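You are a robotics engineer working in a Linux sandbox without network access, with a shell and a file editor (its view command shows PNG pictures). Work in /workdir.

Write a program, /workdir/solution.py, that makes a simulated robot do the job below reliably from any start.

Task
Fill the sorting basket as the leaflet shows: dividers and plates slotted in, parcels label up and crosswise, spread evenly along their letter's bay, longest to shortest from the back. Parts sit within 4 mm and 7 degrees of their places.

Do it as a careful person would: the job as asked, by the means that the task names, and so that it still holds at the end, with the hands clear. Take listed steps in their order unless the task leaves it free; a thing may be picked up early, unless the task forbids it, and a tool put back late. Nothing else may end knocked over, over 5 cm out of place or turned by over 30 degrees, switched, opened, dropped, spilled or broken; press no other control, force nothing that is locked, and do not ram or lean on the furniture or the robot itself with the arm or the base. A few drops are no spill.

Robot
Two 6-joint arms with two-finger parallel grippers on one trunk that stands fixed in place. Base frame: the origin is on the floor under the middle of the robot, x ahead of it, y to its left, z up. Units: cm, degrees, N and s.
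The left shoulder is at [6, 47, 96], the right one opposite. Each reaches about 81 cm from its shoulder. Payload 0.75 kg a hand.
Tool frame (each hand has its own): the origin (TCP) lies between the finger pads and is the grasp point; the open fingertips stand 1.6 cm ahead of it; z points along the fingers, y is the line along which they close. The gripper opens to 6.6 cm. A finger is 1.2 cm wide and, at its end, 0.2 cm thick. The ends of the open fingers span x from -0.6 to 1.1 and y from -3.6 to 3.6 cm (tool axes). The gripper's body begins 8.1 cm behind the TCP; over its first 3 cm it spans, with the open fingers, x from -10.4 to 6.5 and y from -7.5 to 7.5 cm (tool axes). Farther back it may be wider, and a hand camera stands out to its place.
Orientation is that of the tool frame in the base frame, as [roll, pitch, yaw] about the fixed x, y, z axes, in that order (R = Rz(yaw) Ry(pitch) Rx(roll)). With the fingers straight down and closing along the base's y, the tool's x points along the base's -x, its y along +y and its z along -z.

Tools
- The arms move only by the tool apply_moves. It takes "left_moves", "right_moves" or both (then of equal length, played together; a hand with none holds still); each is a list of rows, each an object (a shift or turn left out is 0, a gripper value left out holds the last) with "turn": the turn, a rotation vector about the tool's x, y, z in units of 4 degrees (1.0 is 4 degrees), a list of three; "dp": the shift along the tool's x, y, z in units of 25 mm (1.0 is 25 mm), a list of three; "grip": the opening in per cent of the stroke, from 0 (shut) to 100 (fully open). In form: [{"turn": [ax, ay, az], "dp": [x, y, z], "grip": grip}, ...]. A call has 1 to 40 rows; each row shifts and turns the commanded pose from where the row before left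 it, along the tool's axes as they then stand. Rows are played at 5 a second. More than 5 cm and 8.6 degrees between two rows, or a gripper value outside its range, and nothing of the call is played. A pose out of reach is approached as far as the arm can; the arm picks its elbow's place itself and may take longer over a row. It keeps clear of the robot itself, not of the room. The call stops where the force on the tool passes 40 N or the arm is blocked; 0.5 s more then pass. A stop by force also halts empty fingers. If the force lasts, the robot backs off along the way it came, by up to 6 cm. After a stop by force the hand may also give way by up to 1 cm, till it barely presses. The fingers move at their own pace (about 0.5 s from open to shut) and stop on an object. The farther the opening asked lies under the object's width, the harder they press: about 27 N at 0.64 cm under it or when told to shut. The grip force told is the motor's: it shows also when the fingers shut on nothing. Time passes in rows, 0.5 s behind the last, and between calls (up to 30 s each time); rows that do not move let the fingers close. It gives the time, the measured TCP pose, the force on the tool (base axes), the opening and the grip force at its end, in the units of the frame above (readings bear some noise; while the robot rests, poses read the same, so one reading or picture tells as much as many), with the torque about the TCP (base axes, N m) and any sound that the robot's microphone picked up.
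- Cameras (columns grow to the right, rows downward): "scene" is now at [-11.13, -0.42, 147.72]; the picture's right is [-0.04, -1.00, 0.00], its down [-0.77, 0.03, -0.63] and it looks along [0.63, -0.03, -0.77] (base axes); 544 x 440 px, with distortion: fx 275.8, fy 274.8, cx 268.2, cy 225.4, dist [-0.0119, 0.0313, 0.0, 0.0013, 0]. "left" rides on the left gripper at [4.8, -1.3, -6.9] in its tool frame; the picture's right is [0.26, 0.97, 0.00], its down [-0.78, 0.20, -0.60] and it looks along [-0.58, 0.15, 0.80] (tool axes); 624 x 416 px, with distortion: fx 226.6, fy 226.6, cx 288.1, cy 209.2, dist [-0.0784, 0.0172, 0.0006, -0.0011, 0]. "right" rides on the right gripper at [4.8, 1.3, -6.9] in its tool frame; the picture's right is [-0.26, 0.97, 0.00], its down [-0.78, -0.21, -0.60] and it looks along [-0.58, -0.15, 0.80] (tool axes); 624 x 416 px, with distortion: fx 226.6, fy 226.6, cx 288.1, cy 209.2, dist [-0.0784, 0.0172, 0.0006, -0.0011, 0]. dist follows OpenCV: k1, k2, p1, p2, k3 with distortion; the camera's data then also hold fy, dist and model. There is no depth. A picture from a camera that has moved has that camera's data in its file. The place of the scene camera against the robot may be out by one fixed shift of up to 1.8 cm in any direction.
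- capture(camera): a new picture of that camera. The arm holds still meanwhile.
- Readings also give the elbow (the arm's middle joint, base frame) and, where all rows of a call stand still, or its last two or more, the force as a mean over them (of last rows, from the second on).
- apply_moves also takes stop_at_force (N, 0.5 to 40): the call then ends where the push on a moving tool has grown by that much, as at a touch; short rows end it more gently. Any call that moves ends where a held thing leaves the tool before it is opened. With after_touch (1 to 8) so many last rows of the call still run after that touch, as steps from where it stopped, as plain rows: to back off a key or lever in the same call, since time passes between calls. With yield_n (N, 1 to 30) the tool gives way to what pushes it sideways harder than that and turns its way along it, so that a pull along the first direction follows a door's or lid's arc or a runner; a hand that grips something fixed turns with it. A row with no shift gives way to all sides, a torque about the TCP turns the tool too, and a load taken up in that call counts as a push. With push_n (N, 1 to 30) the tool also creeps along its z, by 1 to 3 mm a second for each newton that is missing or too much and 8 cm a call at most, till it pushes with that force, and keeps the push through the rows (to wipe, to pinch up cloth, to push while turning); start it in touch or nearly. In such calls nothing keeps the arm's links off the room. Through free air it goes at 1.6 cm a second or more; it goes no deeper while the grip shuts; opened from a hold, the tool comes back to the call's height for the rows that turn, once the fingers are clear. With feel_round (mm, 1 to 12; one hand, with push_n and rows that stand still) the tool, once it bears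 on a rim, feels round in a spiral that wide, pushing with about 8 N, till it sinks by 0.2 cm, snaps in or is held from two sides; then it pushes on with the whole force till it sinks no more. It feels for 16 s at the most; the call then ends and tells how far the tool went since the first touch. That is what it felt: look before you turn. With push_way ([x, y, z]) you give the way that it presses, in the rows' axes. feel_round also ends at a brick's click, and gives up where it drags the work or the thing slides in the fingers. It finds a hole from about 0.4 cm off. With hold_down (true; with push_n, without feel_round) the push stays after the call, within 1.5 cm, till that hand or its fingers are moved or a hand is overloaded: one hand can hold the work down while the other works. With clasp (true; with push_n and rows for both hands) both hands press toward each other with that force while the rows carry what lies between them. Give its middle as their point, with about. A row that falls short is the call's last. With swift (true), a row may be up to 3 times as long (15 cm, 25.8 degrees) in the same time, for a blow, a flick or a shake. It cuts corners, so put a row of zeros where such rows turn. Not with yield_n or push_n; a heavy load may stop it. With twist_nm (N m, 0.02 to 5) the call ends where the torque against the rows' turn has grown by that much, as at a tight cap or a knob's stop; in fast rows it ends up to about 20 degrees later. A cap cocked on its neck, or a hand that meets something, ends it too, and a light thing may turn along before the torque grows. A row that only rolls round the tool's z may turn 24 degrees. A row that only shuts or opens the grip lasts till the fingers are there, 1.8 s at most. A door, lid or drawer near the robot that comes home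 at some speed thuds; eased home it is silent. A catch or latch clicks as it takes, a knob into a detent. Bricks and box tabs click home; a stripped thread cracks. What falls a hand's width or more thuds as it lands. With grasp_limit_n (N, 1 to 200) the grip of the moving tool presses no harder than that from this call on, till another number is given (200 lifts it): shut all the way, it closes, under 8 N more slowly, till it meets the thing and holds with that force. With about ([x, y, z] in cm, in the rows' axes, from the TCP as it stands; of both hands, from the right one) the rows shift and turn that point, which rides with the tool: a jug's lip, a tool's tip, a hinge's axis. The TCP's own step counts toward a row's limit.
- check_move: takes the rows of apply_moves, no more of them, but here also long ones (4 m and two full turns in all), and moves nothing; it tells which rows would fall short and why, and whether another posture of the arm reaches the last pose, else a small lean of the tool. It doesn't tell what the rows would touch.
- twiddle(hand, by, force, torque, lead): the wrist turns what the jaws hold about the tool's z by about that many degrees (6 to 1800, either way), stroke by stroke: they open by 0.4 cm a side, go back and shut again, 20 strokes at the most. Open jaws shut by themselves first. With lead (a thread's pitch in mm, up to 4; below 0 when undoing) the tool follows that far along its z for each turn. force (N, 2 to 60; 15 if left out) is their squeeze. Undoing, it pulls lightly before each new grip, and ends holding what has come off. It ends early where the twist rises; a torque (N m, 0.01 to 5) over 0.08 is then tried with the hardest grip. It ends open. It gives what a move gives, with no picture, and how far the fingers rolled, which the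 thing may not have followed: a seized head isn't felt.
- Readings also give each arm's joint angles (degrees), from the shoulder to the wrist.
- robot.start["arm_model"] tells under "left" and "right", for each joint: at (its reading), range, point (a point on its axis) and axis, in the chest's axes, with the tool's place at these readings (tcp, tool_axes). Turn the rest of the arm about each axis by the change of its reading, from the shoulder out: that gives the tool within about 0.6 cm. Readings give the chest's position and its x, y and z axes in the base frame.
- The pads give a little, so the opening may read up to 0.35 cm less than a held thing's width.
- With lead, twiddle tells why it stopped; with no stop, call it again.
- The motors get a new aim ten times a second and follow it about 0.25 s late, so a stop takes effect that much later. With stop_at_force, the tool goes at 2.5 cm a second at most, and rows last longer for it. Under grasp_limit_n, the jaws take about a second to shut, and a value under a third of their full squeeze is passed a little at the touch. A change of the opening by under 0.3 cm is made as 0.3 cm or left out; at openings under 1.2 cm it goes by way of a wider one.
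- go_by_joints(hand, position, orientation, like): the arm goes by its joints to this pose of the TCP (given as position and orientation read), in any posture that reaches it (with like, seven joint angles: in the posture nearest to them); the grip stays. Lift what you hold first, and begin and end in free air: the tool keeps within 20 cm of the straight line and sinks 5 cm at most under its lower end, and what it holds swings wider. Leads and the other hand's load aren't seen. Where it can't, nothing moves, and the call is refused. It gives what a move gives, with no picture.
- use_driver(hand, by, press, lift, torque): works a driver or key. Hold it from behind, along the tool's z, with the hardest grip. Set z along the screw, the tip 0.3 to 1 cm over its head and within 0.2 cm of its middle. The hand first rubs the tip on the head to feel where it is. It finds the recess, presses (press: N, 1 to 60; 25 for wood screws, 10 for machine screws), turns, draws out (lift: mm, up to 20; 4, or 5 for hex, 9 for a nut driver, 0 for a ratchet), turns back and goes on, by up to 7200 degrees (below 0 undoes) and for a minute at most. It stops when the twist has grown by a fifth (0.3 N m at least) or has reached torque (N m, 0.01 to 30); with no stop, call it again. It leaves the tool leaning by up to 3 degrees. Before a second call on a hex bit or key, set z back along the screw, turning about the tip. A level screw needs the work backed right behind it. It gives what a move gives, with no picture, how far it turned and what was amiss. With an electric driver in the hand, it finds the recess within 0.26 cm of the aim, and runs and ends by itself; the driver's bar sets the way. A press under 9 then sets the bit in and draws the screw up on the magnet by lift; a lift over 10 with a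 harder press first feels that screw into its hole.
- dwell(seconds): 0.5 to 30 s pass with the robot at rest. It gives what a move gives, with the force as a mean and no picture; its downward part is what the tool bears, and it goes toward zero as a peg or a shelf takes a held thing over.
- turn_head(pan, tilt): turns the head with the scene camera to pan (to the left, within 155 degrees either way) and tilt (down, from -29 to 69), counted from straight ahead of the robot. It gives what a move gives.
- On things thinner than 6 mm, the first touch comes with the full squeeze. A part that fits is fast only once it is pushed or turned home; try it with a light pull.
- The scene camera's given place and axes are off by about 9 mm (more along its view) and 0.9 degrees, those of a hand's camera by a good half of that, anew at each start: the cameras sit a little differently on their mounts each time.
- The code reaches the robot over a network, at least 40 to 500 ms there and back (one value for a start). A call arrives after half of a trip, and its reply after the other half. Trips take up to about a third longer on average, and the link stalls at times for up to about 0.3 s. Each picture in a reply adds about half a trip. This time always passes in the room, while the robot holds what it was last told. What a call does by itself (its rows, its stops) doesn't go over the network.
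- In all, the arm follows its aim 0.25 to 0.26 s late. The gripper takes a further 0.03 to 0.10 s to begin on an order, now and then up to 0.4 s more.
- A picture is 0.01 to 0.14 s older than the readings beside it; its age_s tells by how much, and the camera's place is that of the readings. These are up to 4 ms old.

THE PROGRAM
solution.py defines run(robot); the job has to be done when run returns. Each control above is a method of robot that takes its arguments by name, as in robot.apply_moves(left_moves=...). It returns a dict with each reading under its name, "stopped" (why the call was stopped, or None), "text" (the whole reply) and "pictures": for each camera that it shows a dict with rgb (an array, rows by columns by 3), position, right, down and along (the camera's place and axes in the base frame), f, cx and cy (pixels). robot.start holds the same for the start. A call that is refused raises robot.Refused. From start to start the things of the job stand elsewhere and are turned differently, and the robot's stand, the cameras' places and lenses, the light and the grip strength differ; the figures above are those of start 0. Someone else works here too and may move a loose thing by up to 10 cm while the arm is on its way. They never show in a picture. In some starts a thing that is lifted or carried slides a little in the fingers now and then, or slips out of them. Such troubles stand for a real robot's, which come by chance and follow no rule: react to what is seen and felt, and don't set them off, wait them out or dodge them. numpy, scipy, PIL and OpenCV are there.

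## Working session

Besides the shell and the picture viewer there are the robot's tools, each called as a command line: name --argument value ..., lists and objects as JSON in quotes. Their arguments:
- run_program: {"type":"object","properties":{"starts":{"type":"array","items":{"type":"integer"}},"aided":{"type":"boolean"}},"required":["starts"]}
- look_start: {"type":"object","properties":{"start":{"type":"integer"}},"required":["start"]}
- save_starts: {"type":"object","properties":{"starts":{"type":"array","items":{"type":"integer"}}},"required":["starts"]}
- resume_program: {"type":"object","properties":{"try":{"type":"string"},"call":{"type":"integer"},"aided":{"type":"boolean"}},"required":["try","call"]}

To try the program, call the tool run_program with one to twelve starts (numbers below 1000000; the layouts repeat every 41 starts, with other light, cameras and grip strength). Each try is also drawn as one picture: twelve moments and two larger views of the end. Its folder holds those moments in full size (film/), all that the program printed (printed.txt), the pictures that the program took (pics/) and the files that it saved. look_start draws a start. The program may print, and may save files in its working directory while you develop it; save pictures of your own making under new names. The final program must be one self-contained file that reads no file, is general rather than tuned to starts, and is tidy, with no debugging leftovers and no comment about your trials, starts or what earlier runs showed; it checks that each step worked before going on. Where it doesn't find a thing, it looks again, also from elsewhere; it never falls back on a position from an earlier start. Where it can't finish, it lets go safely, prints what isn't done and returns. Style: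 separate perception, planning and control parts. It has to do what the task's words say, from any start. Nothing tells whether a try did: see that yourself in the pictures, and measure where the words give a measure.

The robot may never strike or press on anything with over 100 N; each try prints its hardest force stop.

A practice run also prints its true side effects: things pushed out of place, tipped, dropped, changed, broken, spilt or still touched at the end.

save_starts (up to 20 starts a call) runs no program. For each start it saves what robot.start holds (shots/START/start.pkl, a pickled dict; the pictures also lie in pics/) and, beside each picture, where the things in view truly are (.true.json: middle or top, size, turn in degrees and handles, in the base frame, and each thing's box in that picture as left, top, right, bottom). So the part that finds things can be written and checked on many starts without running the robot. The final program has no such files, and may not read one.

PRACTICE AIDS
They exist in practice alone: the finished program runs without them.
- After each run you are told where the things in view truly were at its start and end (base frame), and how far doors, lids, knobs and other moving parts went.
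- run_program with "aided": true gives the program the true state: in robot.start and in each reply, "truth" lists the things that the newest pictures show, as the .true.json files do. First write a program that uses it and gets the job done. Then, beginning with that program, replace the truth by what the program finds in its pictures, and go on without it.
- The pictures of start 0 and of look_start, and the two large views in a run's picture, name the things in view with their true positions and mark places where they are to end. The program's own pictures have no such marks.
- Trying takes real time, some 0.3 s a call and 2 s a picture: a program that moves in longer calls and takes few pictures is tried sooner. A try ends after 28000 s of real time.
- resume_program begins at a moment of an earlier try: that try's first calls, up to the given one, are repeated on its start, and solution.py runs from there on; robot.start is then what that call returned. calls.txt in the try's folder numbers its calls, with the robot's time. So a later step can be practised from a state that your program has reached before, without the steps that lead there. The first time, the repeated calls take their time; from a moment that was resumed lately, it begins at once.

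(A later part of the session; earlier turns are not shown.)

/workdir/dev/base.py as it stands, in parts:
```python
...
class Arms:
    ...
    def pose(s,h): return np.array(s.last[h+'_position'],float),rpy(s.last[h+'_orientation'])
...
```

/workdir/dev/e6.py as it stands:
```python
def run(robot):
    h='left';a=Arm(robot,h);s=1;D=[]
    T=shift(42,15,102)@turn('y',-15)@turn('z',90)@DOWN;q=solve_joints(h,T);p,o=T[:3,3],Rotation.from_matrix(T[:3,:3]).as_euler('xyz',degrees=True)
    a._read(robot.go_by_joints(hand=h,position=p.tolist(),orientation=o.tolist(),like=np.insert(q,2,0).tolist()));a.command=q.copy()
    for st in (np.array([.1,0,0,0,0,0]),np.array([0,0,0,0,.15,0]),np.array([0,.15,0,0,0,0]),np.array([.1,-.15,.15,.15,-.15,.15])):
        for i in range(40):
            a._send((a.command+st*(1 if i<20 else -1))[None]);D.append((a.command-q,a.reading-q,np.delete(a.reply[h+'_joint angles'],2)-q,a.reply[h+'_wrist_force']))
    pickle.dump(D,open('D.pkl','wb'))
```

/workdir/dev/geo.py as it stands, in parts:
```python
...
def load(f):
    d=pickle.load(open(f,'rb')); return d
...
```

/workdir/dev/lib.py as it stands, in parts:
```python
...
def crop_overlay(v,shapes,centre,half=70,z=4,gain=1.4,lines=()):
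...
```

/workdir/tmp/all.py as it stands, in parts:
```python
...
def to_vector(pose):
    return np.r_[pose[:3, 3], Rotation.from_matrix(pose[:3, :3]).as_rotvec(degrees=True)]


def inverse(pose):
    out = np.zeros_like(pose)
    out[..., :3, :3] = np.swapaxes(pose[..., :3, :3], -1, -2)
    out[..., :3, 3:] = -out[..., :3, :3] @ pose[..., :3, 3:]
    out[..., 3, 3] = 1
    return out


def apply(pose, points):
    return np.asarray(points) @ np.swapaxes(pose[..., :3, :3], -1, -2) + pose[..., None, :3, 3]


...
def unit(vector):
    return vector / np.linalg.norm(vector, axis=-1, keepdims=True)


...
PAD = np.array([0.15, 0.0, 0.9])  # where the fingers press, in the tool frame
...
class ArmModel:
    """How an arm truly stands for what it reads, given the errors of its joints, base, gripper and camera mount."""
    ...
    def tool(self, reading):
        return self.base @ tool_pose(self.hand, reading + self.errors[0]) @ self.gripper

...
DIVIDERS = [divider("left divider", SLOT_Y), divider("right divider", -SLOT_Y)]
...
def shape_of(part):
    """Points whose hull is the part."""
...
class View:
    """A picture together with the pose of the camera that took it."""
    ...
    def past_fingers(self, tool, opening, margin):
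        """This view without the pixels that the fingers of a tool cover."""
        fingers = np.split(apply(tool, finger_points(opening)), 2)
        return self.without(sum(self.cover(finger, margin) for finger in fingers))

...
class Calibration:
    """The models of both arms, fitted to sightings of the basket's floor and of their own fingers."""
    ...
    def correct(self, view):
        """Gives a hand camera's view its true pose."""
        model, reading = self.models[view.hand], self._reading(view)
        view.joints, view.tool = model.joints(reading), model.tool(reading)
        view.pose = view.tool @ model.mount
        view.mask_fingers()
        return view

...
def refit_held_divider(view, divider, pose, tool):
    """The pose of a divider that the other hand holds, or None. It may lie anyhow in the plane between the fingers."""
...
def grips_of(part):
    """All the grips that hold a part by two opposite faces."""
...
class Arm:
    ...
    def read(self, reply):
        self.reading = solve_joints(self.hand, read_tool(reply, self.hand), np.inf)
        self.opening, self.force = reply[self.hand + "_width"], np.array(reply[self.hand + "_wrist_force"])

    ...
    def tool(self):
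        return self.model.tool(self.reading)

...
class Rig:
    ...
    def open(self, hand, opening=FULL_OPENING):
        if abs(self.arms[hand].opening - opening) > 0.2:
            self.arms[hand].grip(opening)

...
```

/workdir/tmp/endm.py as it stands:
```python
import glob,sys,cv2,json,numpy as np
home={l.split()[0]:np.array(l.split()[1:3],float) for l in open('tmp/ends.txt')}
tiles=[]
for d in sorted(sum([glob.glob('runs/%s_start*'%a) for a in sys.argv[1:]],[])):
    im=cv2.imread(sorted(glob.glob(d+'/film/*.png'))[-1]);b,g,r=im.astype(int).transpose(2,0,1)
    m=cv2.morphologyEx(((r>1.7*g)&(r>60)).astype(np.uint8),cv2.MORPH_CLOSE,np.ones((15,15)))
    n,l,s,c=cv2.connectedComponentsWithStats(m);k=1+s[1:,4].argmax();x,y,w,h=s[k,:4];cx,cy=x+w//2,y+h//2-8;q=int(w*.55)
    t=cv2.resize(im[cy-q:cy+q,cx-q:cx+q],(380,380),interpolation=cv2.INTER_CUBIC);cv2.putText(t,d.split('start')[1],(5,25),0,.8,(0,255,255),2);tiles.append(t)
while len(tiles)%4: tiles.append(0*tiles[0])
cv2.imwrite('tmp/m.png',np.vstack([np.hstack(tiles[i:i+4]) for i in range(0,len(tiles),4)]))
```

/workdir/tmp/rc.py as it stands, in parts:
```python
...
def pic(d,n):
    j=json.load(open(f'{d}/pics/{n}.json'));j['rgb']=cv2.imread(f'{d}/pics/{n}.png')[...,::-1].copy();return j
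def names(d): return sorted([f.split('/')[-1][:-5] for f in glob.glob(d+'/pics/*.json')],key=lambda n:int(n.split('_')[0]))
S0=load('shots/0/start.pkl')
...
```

```bash
cd /workdir && cat > tmp/rc4.py <<'EOF'
from rc import *
d='runs/053_start161'
C=Calibration(S0);C.models={h:ArmModel(h,*v) for h,v in load('tmp/c161.pkl').items()}
caps=[int(l.split()[0]) for l in open(d+'/calls.txt') if 'capture' in l];N=names(d)[3:]
print([(n,c) for n,c in zip(N,caps) if 165<int(n.split('_')[0])<290])
print(open(d+'/calls.txt').read().split('\n')[160:180]);print(open(d+'/calls.txt').read().split('\n')[252:275])
V=lambda n,o=6.59:C.correct(View(pic(d,n),n.split('_')[1],o))
div=DIVIDERS[0];ims=[]
for a,b in (('190_right','192_left'),('214_right','217_left'),('238_right','241_left'),('259_right','261_left')):
    v=V(a);tool=V(b).tool
    G=grips_of(div);P=tool@inverse(G.poses);k=np.argmin(np.linalg.norm(P[:,:2,3]-(43.8-1.5,16.5),axis=1)+30*(1-P[:,2,2]));pose=P[k]
    print(a,'tool',to_vector(tool),'pose',to_vector(pose),'pad',apply(G.poses[k],[PAD]),'facing',abs(pose[:3,1]@unit((pose-v.pose)[:3,3])))
    v2=v.past_fingers(tool,.3,2);r=refit_held_divider(v2,div,pose,tool);print('  ->',r is not None and to_vector(inverse(pose)@r))
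    ims.append(crop_overlay(v,[(apply(p,shape_of(div)),c) for p,c in((pose,(0,255,255)),(r,(0,255,0))) if p is not None],pose[:3,3],half=200,z=1))
cv2.imwrite('tmp/m.png',np.hstack(ims))
EOF
PYTHONPATH=dev:tmp:$PYTHONPATH python3 tmp/rc4.py; grep -n -B3 -A8 go_by_joints dev/e6.py dev/base.py | cut -c1-200 | head -60
```

```text
[('167_left', 140), ('169_left', 142), ('171_left', 144), ('184_scene', 156), ('186_left', 158), ('190_right', 161), ('192_left', 163), ('195_left', 166), ('209_scene', 179), ('211_left', 181), ('214_right', 184), ('217_left', 186), ('222_left', 191), ('233_scene', 202), ('235_left', 204), ('238_right', 207), ('241_left', 209), ('246_left', 214), ('254_scene', 222), ('256_left', 224), ('259_right', 227), ('261_left', 229), ('267_left', 234), ('280_scene', 247), ('282_left', 249), ('286_scene', 253), ('288_left', 255)]
['161 375.7 s capture', '162 380.8 s apply_moves', '163 380.9 s capture', '164 382.6 s apply_moves', '165 383.4 s apply_moves', '166 383.5 s capture', '167 384.4 s apply_moves', '168 385.2 s apply_moves', '169 386.0 s apply_moves', '170 386.8 s apply_moves', '171 387.6 s apply_moves', '172 388.4 s apply_moves', '173 390.0 s apply_moves', '174 390.8 s apply_moves', '175 393.5 s apply_moves', '176 394.3 s apply_moves', '177 396.7 s apply_moves', '178 402.6 s apply_moves', '179 402.6 s capture', '180 409.2 s apply_moves']
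['253 556.9 s capture', '254 563.1 s apply_moves', '255 563.2 s capture', '256 564.1 s apply_moves', '257 570.4 s apply_moves', '258 570.5 s capture', '259 576.8 s apply_moves', '260 576.9 s capture', '261 577.9 s apply_moves', '262 584.1 s apply_moves', '263 584.2 s capture', '264 590.6 s apply_moves', '265 590.7 s capture', '266 597.5 s apply_moves', '267 604.7 s apply_moves', '268 605.7 s apply_moves', '269 608.1 s apply_moves', '270 611.5 s apply_moves', '271 617.2 s apply_moves', '272 617.3 s capture', '273 618.4 s apply_moves', '274 620.6 s apply_moves', '275 622.8 s apply_moves']
190_right tool [  43.59   16.65   95.46  -10.8  -169.15   -0.88] pose [43.26 16.69 92.71 -0.05  0.53 -7.3 ] pad [[0.  0.  1.9]] facing 0.7819613961269919
dev/e6.py-1-def run(robot):
dev/e6.py-2-    h='left';a=Arm(robot,h);s=1;D=[]
dev/e6.py-3-    T=shift(42,15,102)@turn('y',-15)@turn('z',90)@DOWN;q=solve_joints(h,T);p,o=T[:3,3],Rotation.from_matrix(T[:3,:3]).as_euler('xyz',degrees=True)
dev/e6.py:4:    a._read(robot.go_by_joints(hand=h,position=p.tolist(),orientation=o.tolist(),like=np.insert(q,2,0).tolist()));a.command=q.copy()
dev/e6.py-5-    for st in (np.array([.1,0,0,0,0,0]),np.array([0,0,0,0,.15,0]),np.array([0,.15,0,0,0,0]),np.array([.1,-.15,.15,.15,-.15,.15])):
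dev/e6.py-6-        for i in range(40):
dev/e6.py-7-            a._send((a.command+st*(1 if i<20 else -1))[None]);D.append((a.command-q,a.reading-q,np.delete(a.reply[h+'_joint angles'],2)-q,a.reply[h+'_wrist_force']))
dev/e6.py-8-    pickle.dump(D,open('D.pkl','wb'))
--
dev/base.py-40-    def q(s,h): return np.delete(np.array(s.last[h+'_joint angles']),2)
dev/base.py-41-    def sync(s,h,p,R):
dev/base.py-42-        q=ik(h,p,R)
dev/base.py:43:        s.last=s.r.go_by_joints(hand=h,position=list(map(float,p)),orientation=list(map(float,Rot.from_matrix(R).as_euler('xyz',degrees=True))),like=list(map(float,np.insert(q,2,0))))
dev/base.py-44-        s.cmd[h]=(np.array(p,float),R); s.report(h)
dev/base.py-45-    def rows(s,h,p,R,step=3.0,ang=7.0,grip=None,joint=False):
dev/base.py-46-        p0,R0=s.cmd[h]; p=np.array(p,float)
dev/base.py-47-        w=logR(R0.T@R)
dev/base.py-48-        n=max(1,int(np.ceil(max(np.linalg.norm(p-p0)/step,np.linalg.norm(w)/ang))))
dev/base.py-49-        path=[(p0+(p-p0)*i/n,R0@rv(w*i/n)) for i in range(n+1)]
dev/base.py-50-        if joint or not all(ok(h,*x) for x in path[1:]):
dev/base.py-51-            q0,q1=ik(h,p0,R0),ik(h,p,R); n=int(n*1.5)+1Traceback (most recent call last):
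  File "/workdir/tmp/rc4.py", line 13, in <module>
    v2=v.past_fingers(tool,.3,2);r=refit_held_divider(v2,div,pose,tool);print('  ->',r is not None and to_vector(inverse(pose)@r))
                                   ~~~~~~~~~~~~~~~~~~^^^^^^^^^^^^^^^^^^
  File "/workdir/tmp/all.py", line 1368, in refit_held_divider
    rough = best_divider(voters([view], divider, as_bright), divider, starts, (1.0, 0, 0.6, 0, 4, 0))
                         ~~~~~~^^^^^^^^^^^^^^^^^^^^^^^^^^^^
  File "/workdir/tmp/all.py", line 1168, in voters
    maps = [view.free * (2 * mask * likeness(view, part) - 1) for view in views]
                                    ~~~~~~~~^^^^^^^^^^^^
  File "/workdir/tmp/all.py", line 1133, in likeness
    green, warm, bright = cv2.split(tints(view) - view.board_tint)
                                    ~~~~~~~~~~~~^~~~~~~~~~~~~~~~~
TypeError: unsupported operand type(s) for -: 'float' and 'NoneType'
```

View /workdir/tmp/m.png

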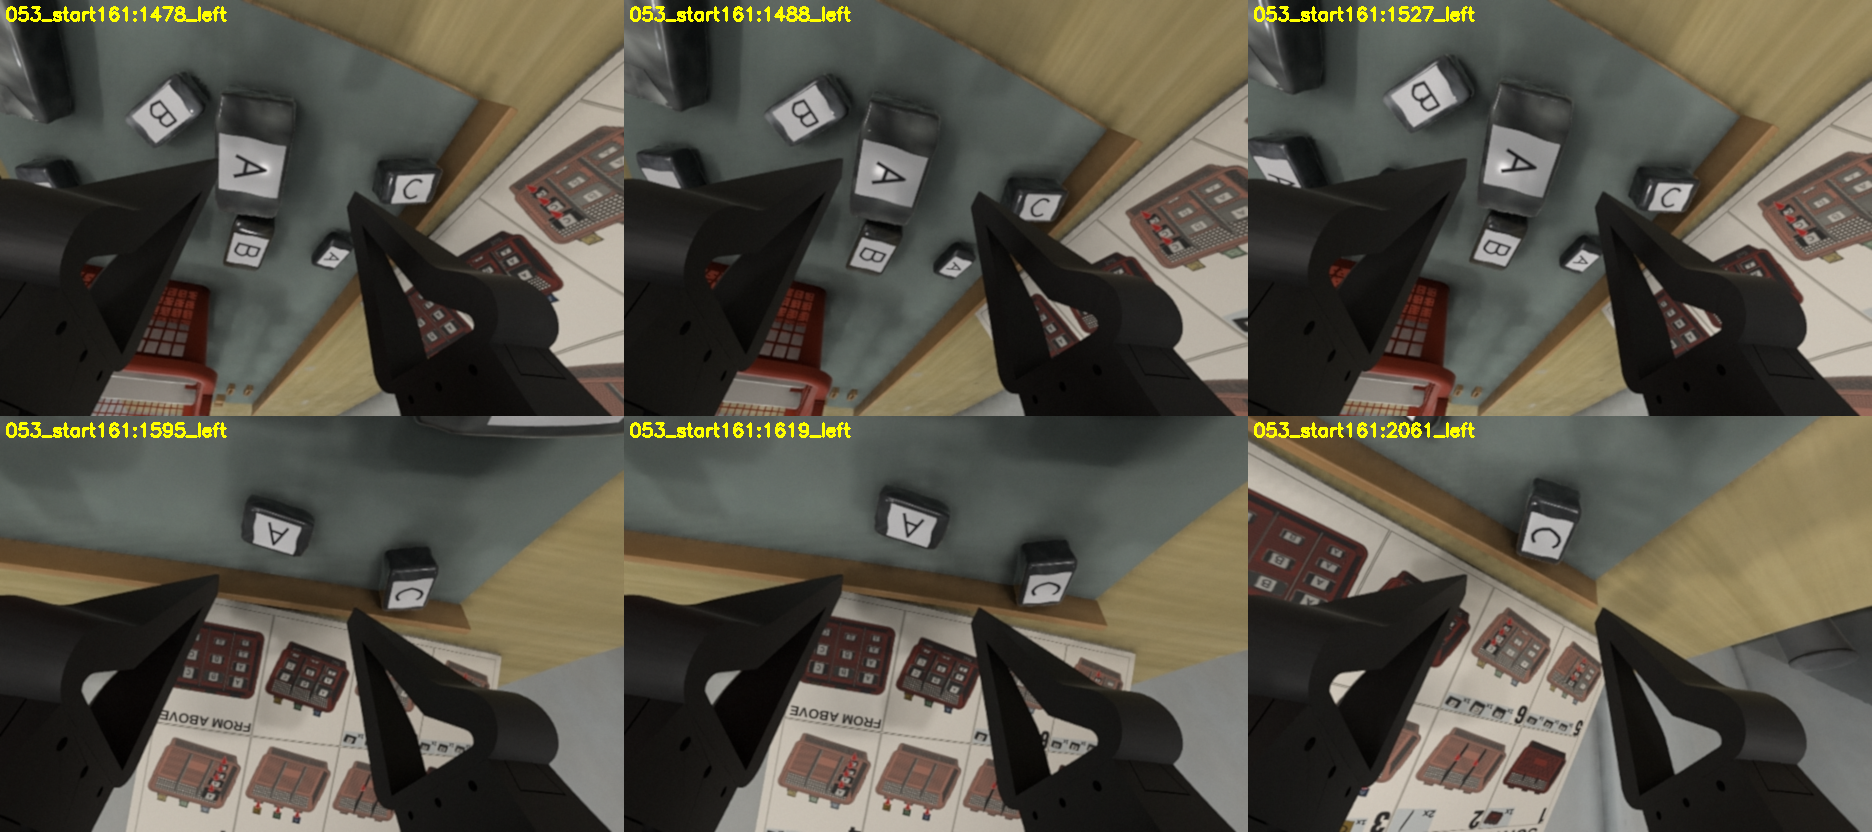

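```bash
cd /workdir && cmp solution.py solution_049_clean.py && echo same && cat src/*.py | cmp - solution.py && echo src_same && cat tmp/rc4.py && ls runs | tail -20
```

```text
same
src_same
from rc import *
d='runs/053_start161'
C=Calibration(S0);C.models={h:ArmModel(h,*v) for h,v in load('tmp/c161.pkl').items()}
caps=[int(l.split()[0]) for l in open(d+'/calls.txt') if 'capture' in l];N=names(d)[3:]
print([(n,c) for n,c in zip(N,caps) if 165<int(n.split('_')[0])<290])
print(open(d+'/calls.txt').read().split('\n')[160:180]);print(open(d+'/calls.txt').read().split('\n')[252:275])
V=lambda n,o=6.59:C.correct(View(pic(d,n),n.split('_')[1],o))
div=DIVIDERS[0];ims=[]
for a,b in (('190_right','192_left'),('214_right','217_left'),('238_right','241_left'),('259_right','261_left')):
    v=V(a);tool=V(b).tool
    G=grips_of(div);P=tool@inverse(G.poses);k=np.argmin(np.linalg.norm(P[:,:2,3]-(43.8-1.5,16.5),axis=1)+30*(1-P[:,2,2]));pose=P[k]
    print(a,'tool',to_vector(tool),'pose',to_vector(pose),'pad',apply(G.poses[k],[PAD]),'facing',abs(pose[:3,1]@unit((pose-v.pose)[:3,3])))
    v2=v.past_fingers(tool,.3,2);r=refit_held_divider(v2,div,pose,tool);print('  ->',r is not None and to_vector(inverse(pose)@r))
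    ims.append(crop_overlay(v,[(apply(p,shape_of(div)),c) for p,c in((pose,(0,255,255)),(r,(0,255,0))) if p is not None],pose[:3,3],half=200,z=1))
cv2.imwrite('tmp/m.png',np.hstack(ims))
050_start62
050_start67
051_start114
051_start115
051_start116
051_start117
051_start119
051_start121
052_start107
052_start123
052_start126
052_start130
052_start40
052_start83
053_start132
053_start135
053_start143
053_start154
053_start161
053_start168
```

```bash
cd /workdir && python3 tmp/endm.py 053 && cat tmp/rc.py
```

```text
from lib import *
import json
def pic(d,n):
    j=json.load(open(f'{d}/pics/{n}.json'));j['rgb']=cv2.imread(f'{d}/pics/{n}.png')[...,::-1].copy();return j
def names(d): return sorted([f.split('/')[-1][:-5] for f in glob.glob(d+'/pics/*.json')],key=lambda n:int(n.split('_')[0]))
S0=load('shots/0/start.pkl')
def replay(d,verbose=True,start=None):
    N=names(d)[3:];C=Calibration(start or S0)
    B=spot_basket(View(pic(d,'000_scene')));C.new_basket_place(B);good={'left':0,'right':0}
    if verbose: print('rough',to_vector(B))
    for n in N:
        h=n.split('_')[1]
        if h=='scene' or good[h]==7: break
        v=C.correct(View(pic(d,n),h,6.59));s=sight_floor(v,B,5.0 if good[h]<3 else 1.5)
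        b=C.add(s) if s and s.certain else None
        if b is not None: B=b;good[h]+=1
        if verbose: print(n,s and (s.holes,s.certain,s.level,to_vector(s.patch@shift(*-s.middle))),b is not None and to_vector(b)[[0,1,5]])
    if verbose:
        for h in HANDS: print(h,C.models[h].errors/ArmModel.DOUBT)
    ok=[]
    for h in 2*HANDS:
        b=C.add_fingers(h);ok.append(b is not None)
        if b is not None: B=b
        if verbose: print('fingers',h,b is not None and (to_vector(b)[[0,1,5]],len(C.fingers[h][1])))
    if verbose:
        for h in HANDS: print(h,C.models[h].errors/ArmModel.DOUBT)
    return C,B,ok
if __name__=='__main__': replay(sys.argv[1])
```

View /workdir/tmp/m.png

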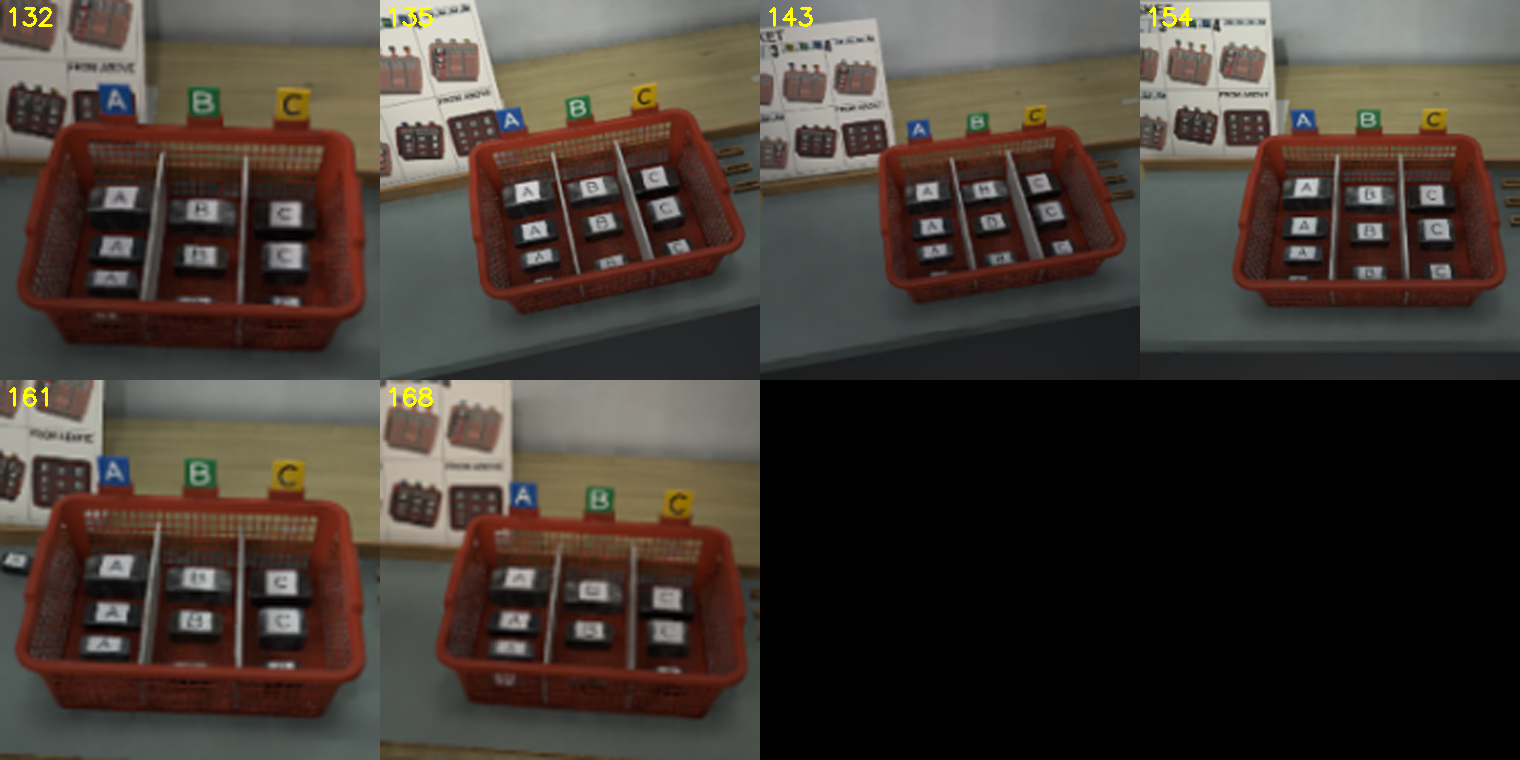

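```bash
cd /workdir && cat src/60_arm.py src/62_rig.py
```

```text
# ======================================================================================================================
# Control: one arm
# ======================================================================================================================

class Slack:
    """Learns how far each joint rests from its command: it sags under weight and trails by its friction."""

    # For each joint: a constant part, a part for each kg cm of weight, the trail, and the trail for each kg cm.
    TYPICAL = np.array([(0, 0, 0.12, 0), (0, 0.0095, 0.1, 0.006), (0, 0.009, 0.4, 0), (0, 0.04, 0.2, 0),
                        (0, 0.03, 0.2, 0), (0, 0, 0.2, 0)])
    SPREAD = np.array([(0.05, 0, 0.1, 0), (0.2, 0.002, 0.2, 0.002), (0.2, 0.004, 0.2, 0.002), (0.1, 0.02, 0.1, 0.01),
                       (0.15, 0.02, 0.1, 0.01), (0.05, 0, 0.1, 0)])
    SCATTER = np.array([0.13, 0.2, 0.3, 0.2, 0.22, 0.22])

    def __init__(self, hand):
        self.hand = hand
        self.weights, self.doubt = self.TYPICAL.copy(), None
        self.distrust()

    def distrust(self):
        """Makes it as quick to learn as at first."""
        self.doubt = np.array([np.diag(row ** 2) for row in self.SPREAD])

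    def _terms(self, joints, direction):
        moment = gravity_moments(self.hand, joints)
        return np.stack([np.ones_like(moment), moment, -direction + 0 * moment, -direction * abs(moment)], axis=-1)

    def predict(self, joints, direction=0.0):
        """Reading minus command, for joints that move in these directions; 0 stands for a joint that stays."""
        return (self._terms(joints, direction) * self.weights).sum(axis=-1)

    def learn(self, joints, direction, seen):
        scatter = self.SCATTER.copy()
        scatter[1:3] *= max(72 / (joints[2] - 11), 1.0)  # shoulder and elbow land less surely in a stretched arm
        for joint, terms in enumerate(self._terms(joints, direction)):
            if direction[joint]:
                self.doubt[joint, 0, 0] += 0.02 ** 2
                spread = self.doubt[joint] @ terms
                gain = spread / (terms @ spread + scatter[joint] ** 2)
                self.weights[joint] += gain * np.clip(seen[joint] - terms @ self.weights[joint], -0.8, 0.8)
                self.doubt[joint] -= np.outer(gain, spread)


def play(robot, commands, **options):
    """Plays joint commands as rows, given for one arm or for both."""
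    rows = {arm.hand + "_moves": arm.rows(mine) for arm, mine in commands.items()}
    count = max(map(len, rows.values()))
    rows = {name: mine + [{"dp": [0, 0, 0]}] * (count - len(mine)) for name, mine in rows.items()}
    for first in range(0, count, 40):
        reply = robot.apply_moves(**{name: mine[first:first + 40] for name, mine in rows.items()}, **options)
        for arm, mine in commands.items():
            arm.read(reply)
            arm.command = arm.at_ease if reply["stopped"] else mine[-1]
        if reply["stopped"]:
            raise Trouble(f"a move was stopped: {reply['stopped']}")


class Arm:
    """Moves one arm to true tool poses, making up for its errors, sag and friction."""

    def __init__(self, robot, hand, calibration):
        self.robot, self.hand, self.calibration = robot, hand, calibration
        self.slack = Slack(hand)
        self.reading = self.opening = self.force = None
        self.read(robot.start)
        self.command = self.at_ease

    def read(self, reply):
        self.reading = solve_joints(self.hand, read_tool(reply, self.hand), np.inf)
        self.opening, self.force = reply[self.hand + "_width"], np.array(reply[self.hand + "_wrist_force"])

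    @property
    def at_ease(self):
        """The command under which the arm stays where it is and presses on nothing."""
        return self.reading - self.slack.predict(self.reading)

    @property
    def model(self):
        return self.calibration.models[self.hand]

    @property
    def joints(self):
        return self.model.joints(self.reading)

    @property
    def tool(self):
        return self.model.tool(self.reading)

    def rows(self, commands):
        poses = tool_pose(self.hand, np.vstack([self.command, commands]))
        stops = [poses[0], *np.concatenate([blend(a, b, 4.9, 8.5) for a, b in zip(poses, poses[1:])])]
        steps = [to_vector(inverse(a) @ b) for a, b in zip(stops, stops[1:])]
        return [{"dp": (step[:3] / 2.5).tolist(), "turn": (step[3:] / 4).tolist()} for step in steps]

    def commands_under_load(self, motions):
        """Commands that take the tool along with these motions of the room, keeping the lead that a load needs."""
        path = solve_joints(self.hand, motions @ self.tool)
        if np.isnan(path).any():
            raise Trouble(f"the {self.hand} arm cannot reach there")
        return self.command + self.model.reading(path) - self.reading

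    def relax(self):
        play(self.robot, {self: [self.at_ease]})

    def follow(self, path, speed=4.0, free=True, **options):
        """Runs along a path of true joint angles at up to this many cm a row. In free air it learns its slack."""
        start = self.reading
        path = np.vstack([start, self.model.reading(np.atleast_2d(path))])
        reach = np.r_[0, np.cumsum(np.linalg.norm(np.diff(path, axis=0) * JOINT_LEVER, axis=1) + 1e-9)]
        easing = [speed / 2] if reach[-1] > speed else []
        steps = easing + [speed] * int(np.ceil(max(reach[-1] / speed - 1, 0))) + easing + [speed / 4]
        stations = np.cumsum(steps) / sum(steps) * reach[-1]
        aims = np.column_stack([np.interp(stations, reach, column) for column in path.T])
        direction, reached, directions = np.zeros(6), start, []
        for aim in aims:
            moves = (abs(aim - reached) > 0.1) | ((aim - reached) * direction > 0)
            direction, reached = np.where(moves, np.sign(aim - reached), direction), np.where(moves, aim, reached)
            directions.append(direction)
        play(self.robot, {self: aims - self.slack.predict(aims, np.array(directions))}, **options)
        if free:
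            lag = 1.3 if np.linalg.norm(self.force) > 10 else 3.0
            if not alike(*tool_pose(self.hand, np.array([self.reading, aims[-1]])), lag, 7):
                self.relax()
                raise Trouble(f"something is in the way of the {self.hand} arm")
            last_stretch = aims[-1] - np.vstack([start, aims])[-4:][0]
            self.slack.learn(self.reading, direction * (last_stretch * direction > 0.7), self.reading - self.command)

    def through(self, poses, speed=2.0, **options):
        """Moves the tool through those of the poses that it can reach."""
        path = solve_joints(self.hand, np.asarray(poses))
        path = path[~np.isnan(path).any(axis=1)]
        if not len(path):
            raise Trouble(f"the {self.hand} arm cannot reach there")
        self.follow(path, speed, **options)

    def line(self, goal, speed=2.0, **options):
        self.through(blend(self.tool, goal), speed, **options)

    def sinks(self, poses, lag):
        """Takes the tool slowly down through poses. Tells whether it ends less than the lag over the last of them."""
        self.through([*blend(self.tool, poses[0]), *poses[1:]], 0.75, free=False)
        return (self.tool - poses[-1])[2, 3] < lag

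    def draw_up(self, height):
        """Raises the tool in short steps. At a jam it gives way sideways and pulls harder. Tells whether it got up."""
        start, jams = self.tool, 0
        while (risen := (self.tool - start)[2, 3]) < height and jams < 3:
            self.line(shift(z=risen + 1.3 + 0.6 * jams) @ start, 0.9, free=False)
            if (self.tool - start)[2, 3] < risen + 0.4:
                start, jams = shift(*0.03 * self.force[:2].clip(-12, 12)) @ start, jams + 1
                self.relax()
        return jams < 3

    def settle(self, goal, tolerance, point=(0, 0, 0), tries=8, free=True):
        """Corrects the pose until a point of the tool is within the tolerances (x, y, z and the turns about them).

        Every command lands with some scatter, so only the joints that are worth it are moved.
        """
        def error(reading):
            tool = self.model.tool(reading)
            place = apply(goal, [point])[0] - apply(tool, [point])[0]
            return np.r_[place, to_vector(goal @ inverse(tool))[3:]] / tolerance

        choices = [np.array(choice, bool) for choice in itertools.product((0, 1), repeat=6)][1:]
        for _ in range(tries):
            wrong = error(self.reading)
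            if max(np.hypot(*wrong[:2]), *abs(wrong[2:])) < 1:
                return
            effect = np.column_stack([(wrong - error(self.reading + 0.1 * axis)) / 0.1 for axis in np.eye(6)])
            scatter = ((effect * Slack.SCATTER) ** 2).sum(axis=0)
            steps = np.zeros((len(choices), 6))
            for step, choice in zip(steps, choices):
                part = effect[:, choice]
                step[choice] = np.linalg.solve(part.T @ part + 0.1 * np.eye(choice.sum()), part.T @ wrong)
            step = steps[np.argmin(((steps @ effect.T - wrong) ** 2).sum(axis=1) + 0.5 * (steps != 0) @ scatter)]
            before, direction = self.reading, np.sign(step)
            play(self.robot, {self: [before + step - self.slack.predict(before, direction)]})
            if free:
                self.slack.learn(self.reading, direction, self.reading - self.command)

    def grip(self, opening, limit=200.0):
        """Opens or shuts the fingers, pressing with no more than the limit. If a stop halts them, they start again."""
        row = {"grip": float(np.clip(100 * opening / FULL_OPENING, 0, 100))}
        for _ in range(3):
            reply = self.robot.apply_moves(**{self.hand + "_moves": [row]}, grasp_limit_n=limit)
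            self.read(reply)
            if not reply["stopped"]:
                return
            self.command = self.at_ease


# ======================================================================================================================
# Control: both arms in the known world
# ======================================================================================================================

@dataclass
class Held:
    part: Part
    grip: np.ndarray  # the tool's pose in the part's frame
    width: float
    origin: np.ndarray  # the pose from which the part was taken

    def __post_init__(self):
        self.first_grip = self.grip

    def fits(self, opening):
        """Whether the fingers stand as far apart as they do on the part, be it squared up or askew."""
        thickness = self.part.size[np.argmax(abs(self.grip[:3, 1]))]
        return max(thickness - 0.45, 0.1) < opening < self.width + 0.25

    @property
    def pivots(self):
        """Whether this is a plate that is held by its edges, so that its slot can swing it upright."""
        return self.part.kind == "plate" and self.width > 1

    @property
    def final_grip(self):
        """The grip once the part is in place: a slot swings a plate back a little between the fingers."""
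        give = 10.0 if self.pivots else 3.0 if self.part.kind == "plate" else 0.0
        swing = to_vector(inverse(self.grip) @ self.first_grip)[4]
        return self.grip @ shift(*PAD) @ turn("y", np.clip(swing, -give, give)) @ shift(*-PAD)


class Rig:
    """Takes the hands where they are wanted, one at a time, with the other arm out of the way."""

    PARKING = {hand: solve_joints(hand, shift(31, 46 * SIDE[hand], 108) @ turn("y", 180)) for hand in HANDS}

    def __init__(self, robot):
        self.robot = robot
        self.calibration = Calibration(robot.start)
        self.arms = {hand: Arm(robot, hand, self.calibration) for hand in HANDS}
        self.held = dict.fromkeys(HANDS)
        self.world = None

    def holder(self):
        return next((hand for hand in HANDS if self.held[hand]), None)

    def points(self, hand):
        """Points on the gripper and on what it holds, in the tool frame."""
        points, held = gripper_points(hand, self.arms[hand].opening), self.held[hand]
        return np.vstack([points, held_points(held.part, held.grip)]) if held else points

    def obstacles(self, hand):
        obstacles, rival = Obstacles(self.world), other(hand)
        arm, held = self.arms[rival], self.held[rival]
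        if not self.parked(rival):
            to_tool = inverse(arm.tool)
            obstacles.airborne.append(lambda p: gripper_distance(rival, apply(to_tool, p), arm.opening, arm.opening))
            if held:
                half = held.part.size / 2
                obstacles.airborne.append(lambda p: box_distance(apply(held.grip @ to_tool, p), -half, half))
        return obstacles

    def parked(self, hand):
        return travel(self.arms[hand].joints, self.PARKING[hand]) < 9

    def speed(self, hand):
        return 3.0 if self.held[hand] else 4.5

    def route(self, hand, joints):
        arm = self.arms[hand]
        arm.follow(plan_route(self.obstacles(hand), hand, arm.joints, joints, self.points(hand)), self.speed(hand))

    def park(self, *hands):
        for hand in sorted(hands, key=lambda hand: -self.arms[hand].tool[2, 3]):
            if not self.parked(hand):
                self.route(hand, self.PARKING[hand])

    def go(self, hand, tool):
        self.park(other(hand))
        self.route(hand, solve_joints(hand, tool))

    def open(self, hand, opening=FULL_OPENING):
        if abs(self.arms[hand].opening - opening) > 0.2:
            self.arms[hand].grip(opening)

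    def viewpoints(self, hand, target, distances, lowest=0.0):
        obstacles = self.obstacles(hand) if self.held[other(hand)] else Obstacles(self.world)
        return find_viewpoints(obstacles, hand, self.arms[hand].model.mount, np.asarray(target, float), distances,
                               self.points(hand), lowest)

    def go_to_view(self, hand, viewpoints, costs):
        """Goes to the cheapest viewpoint to which the arm has a route. Tells whether there is one."""
        arm = self.arms[hand]
        for best in np.argsort(costs + 0.02 * travel(viewpoints.joints, arm.joints))[:min(np.isfinite(costs).sum(), 4)]:
            if not self.held[other(hand)]:
                self.park(other(hand))
            try:
                route = plan_route(self.obstacles(hand), hand, arm.joints, viewpoints.joints[best], self.points(hand))
            except Trouble:
                continue
            arm.follow(route, self.speed(hand))
            return True
        return False
```

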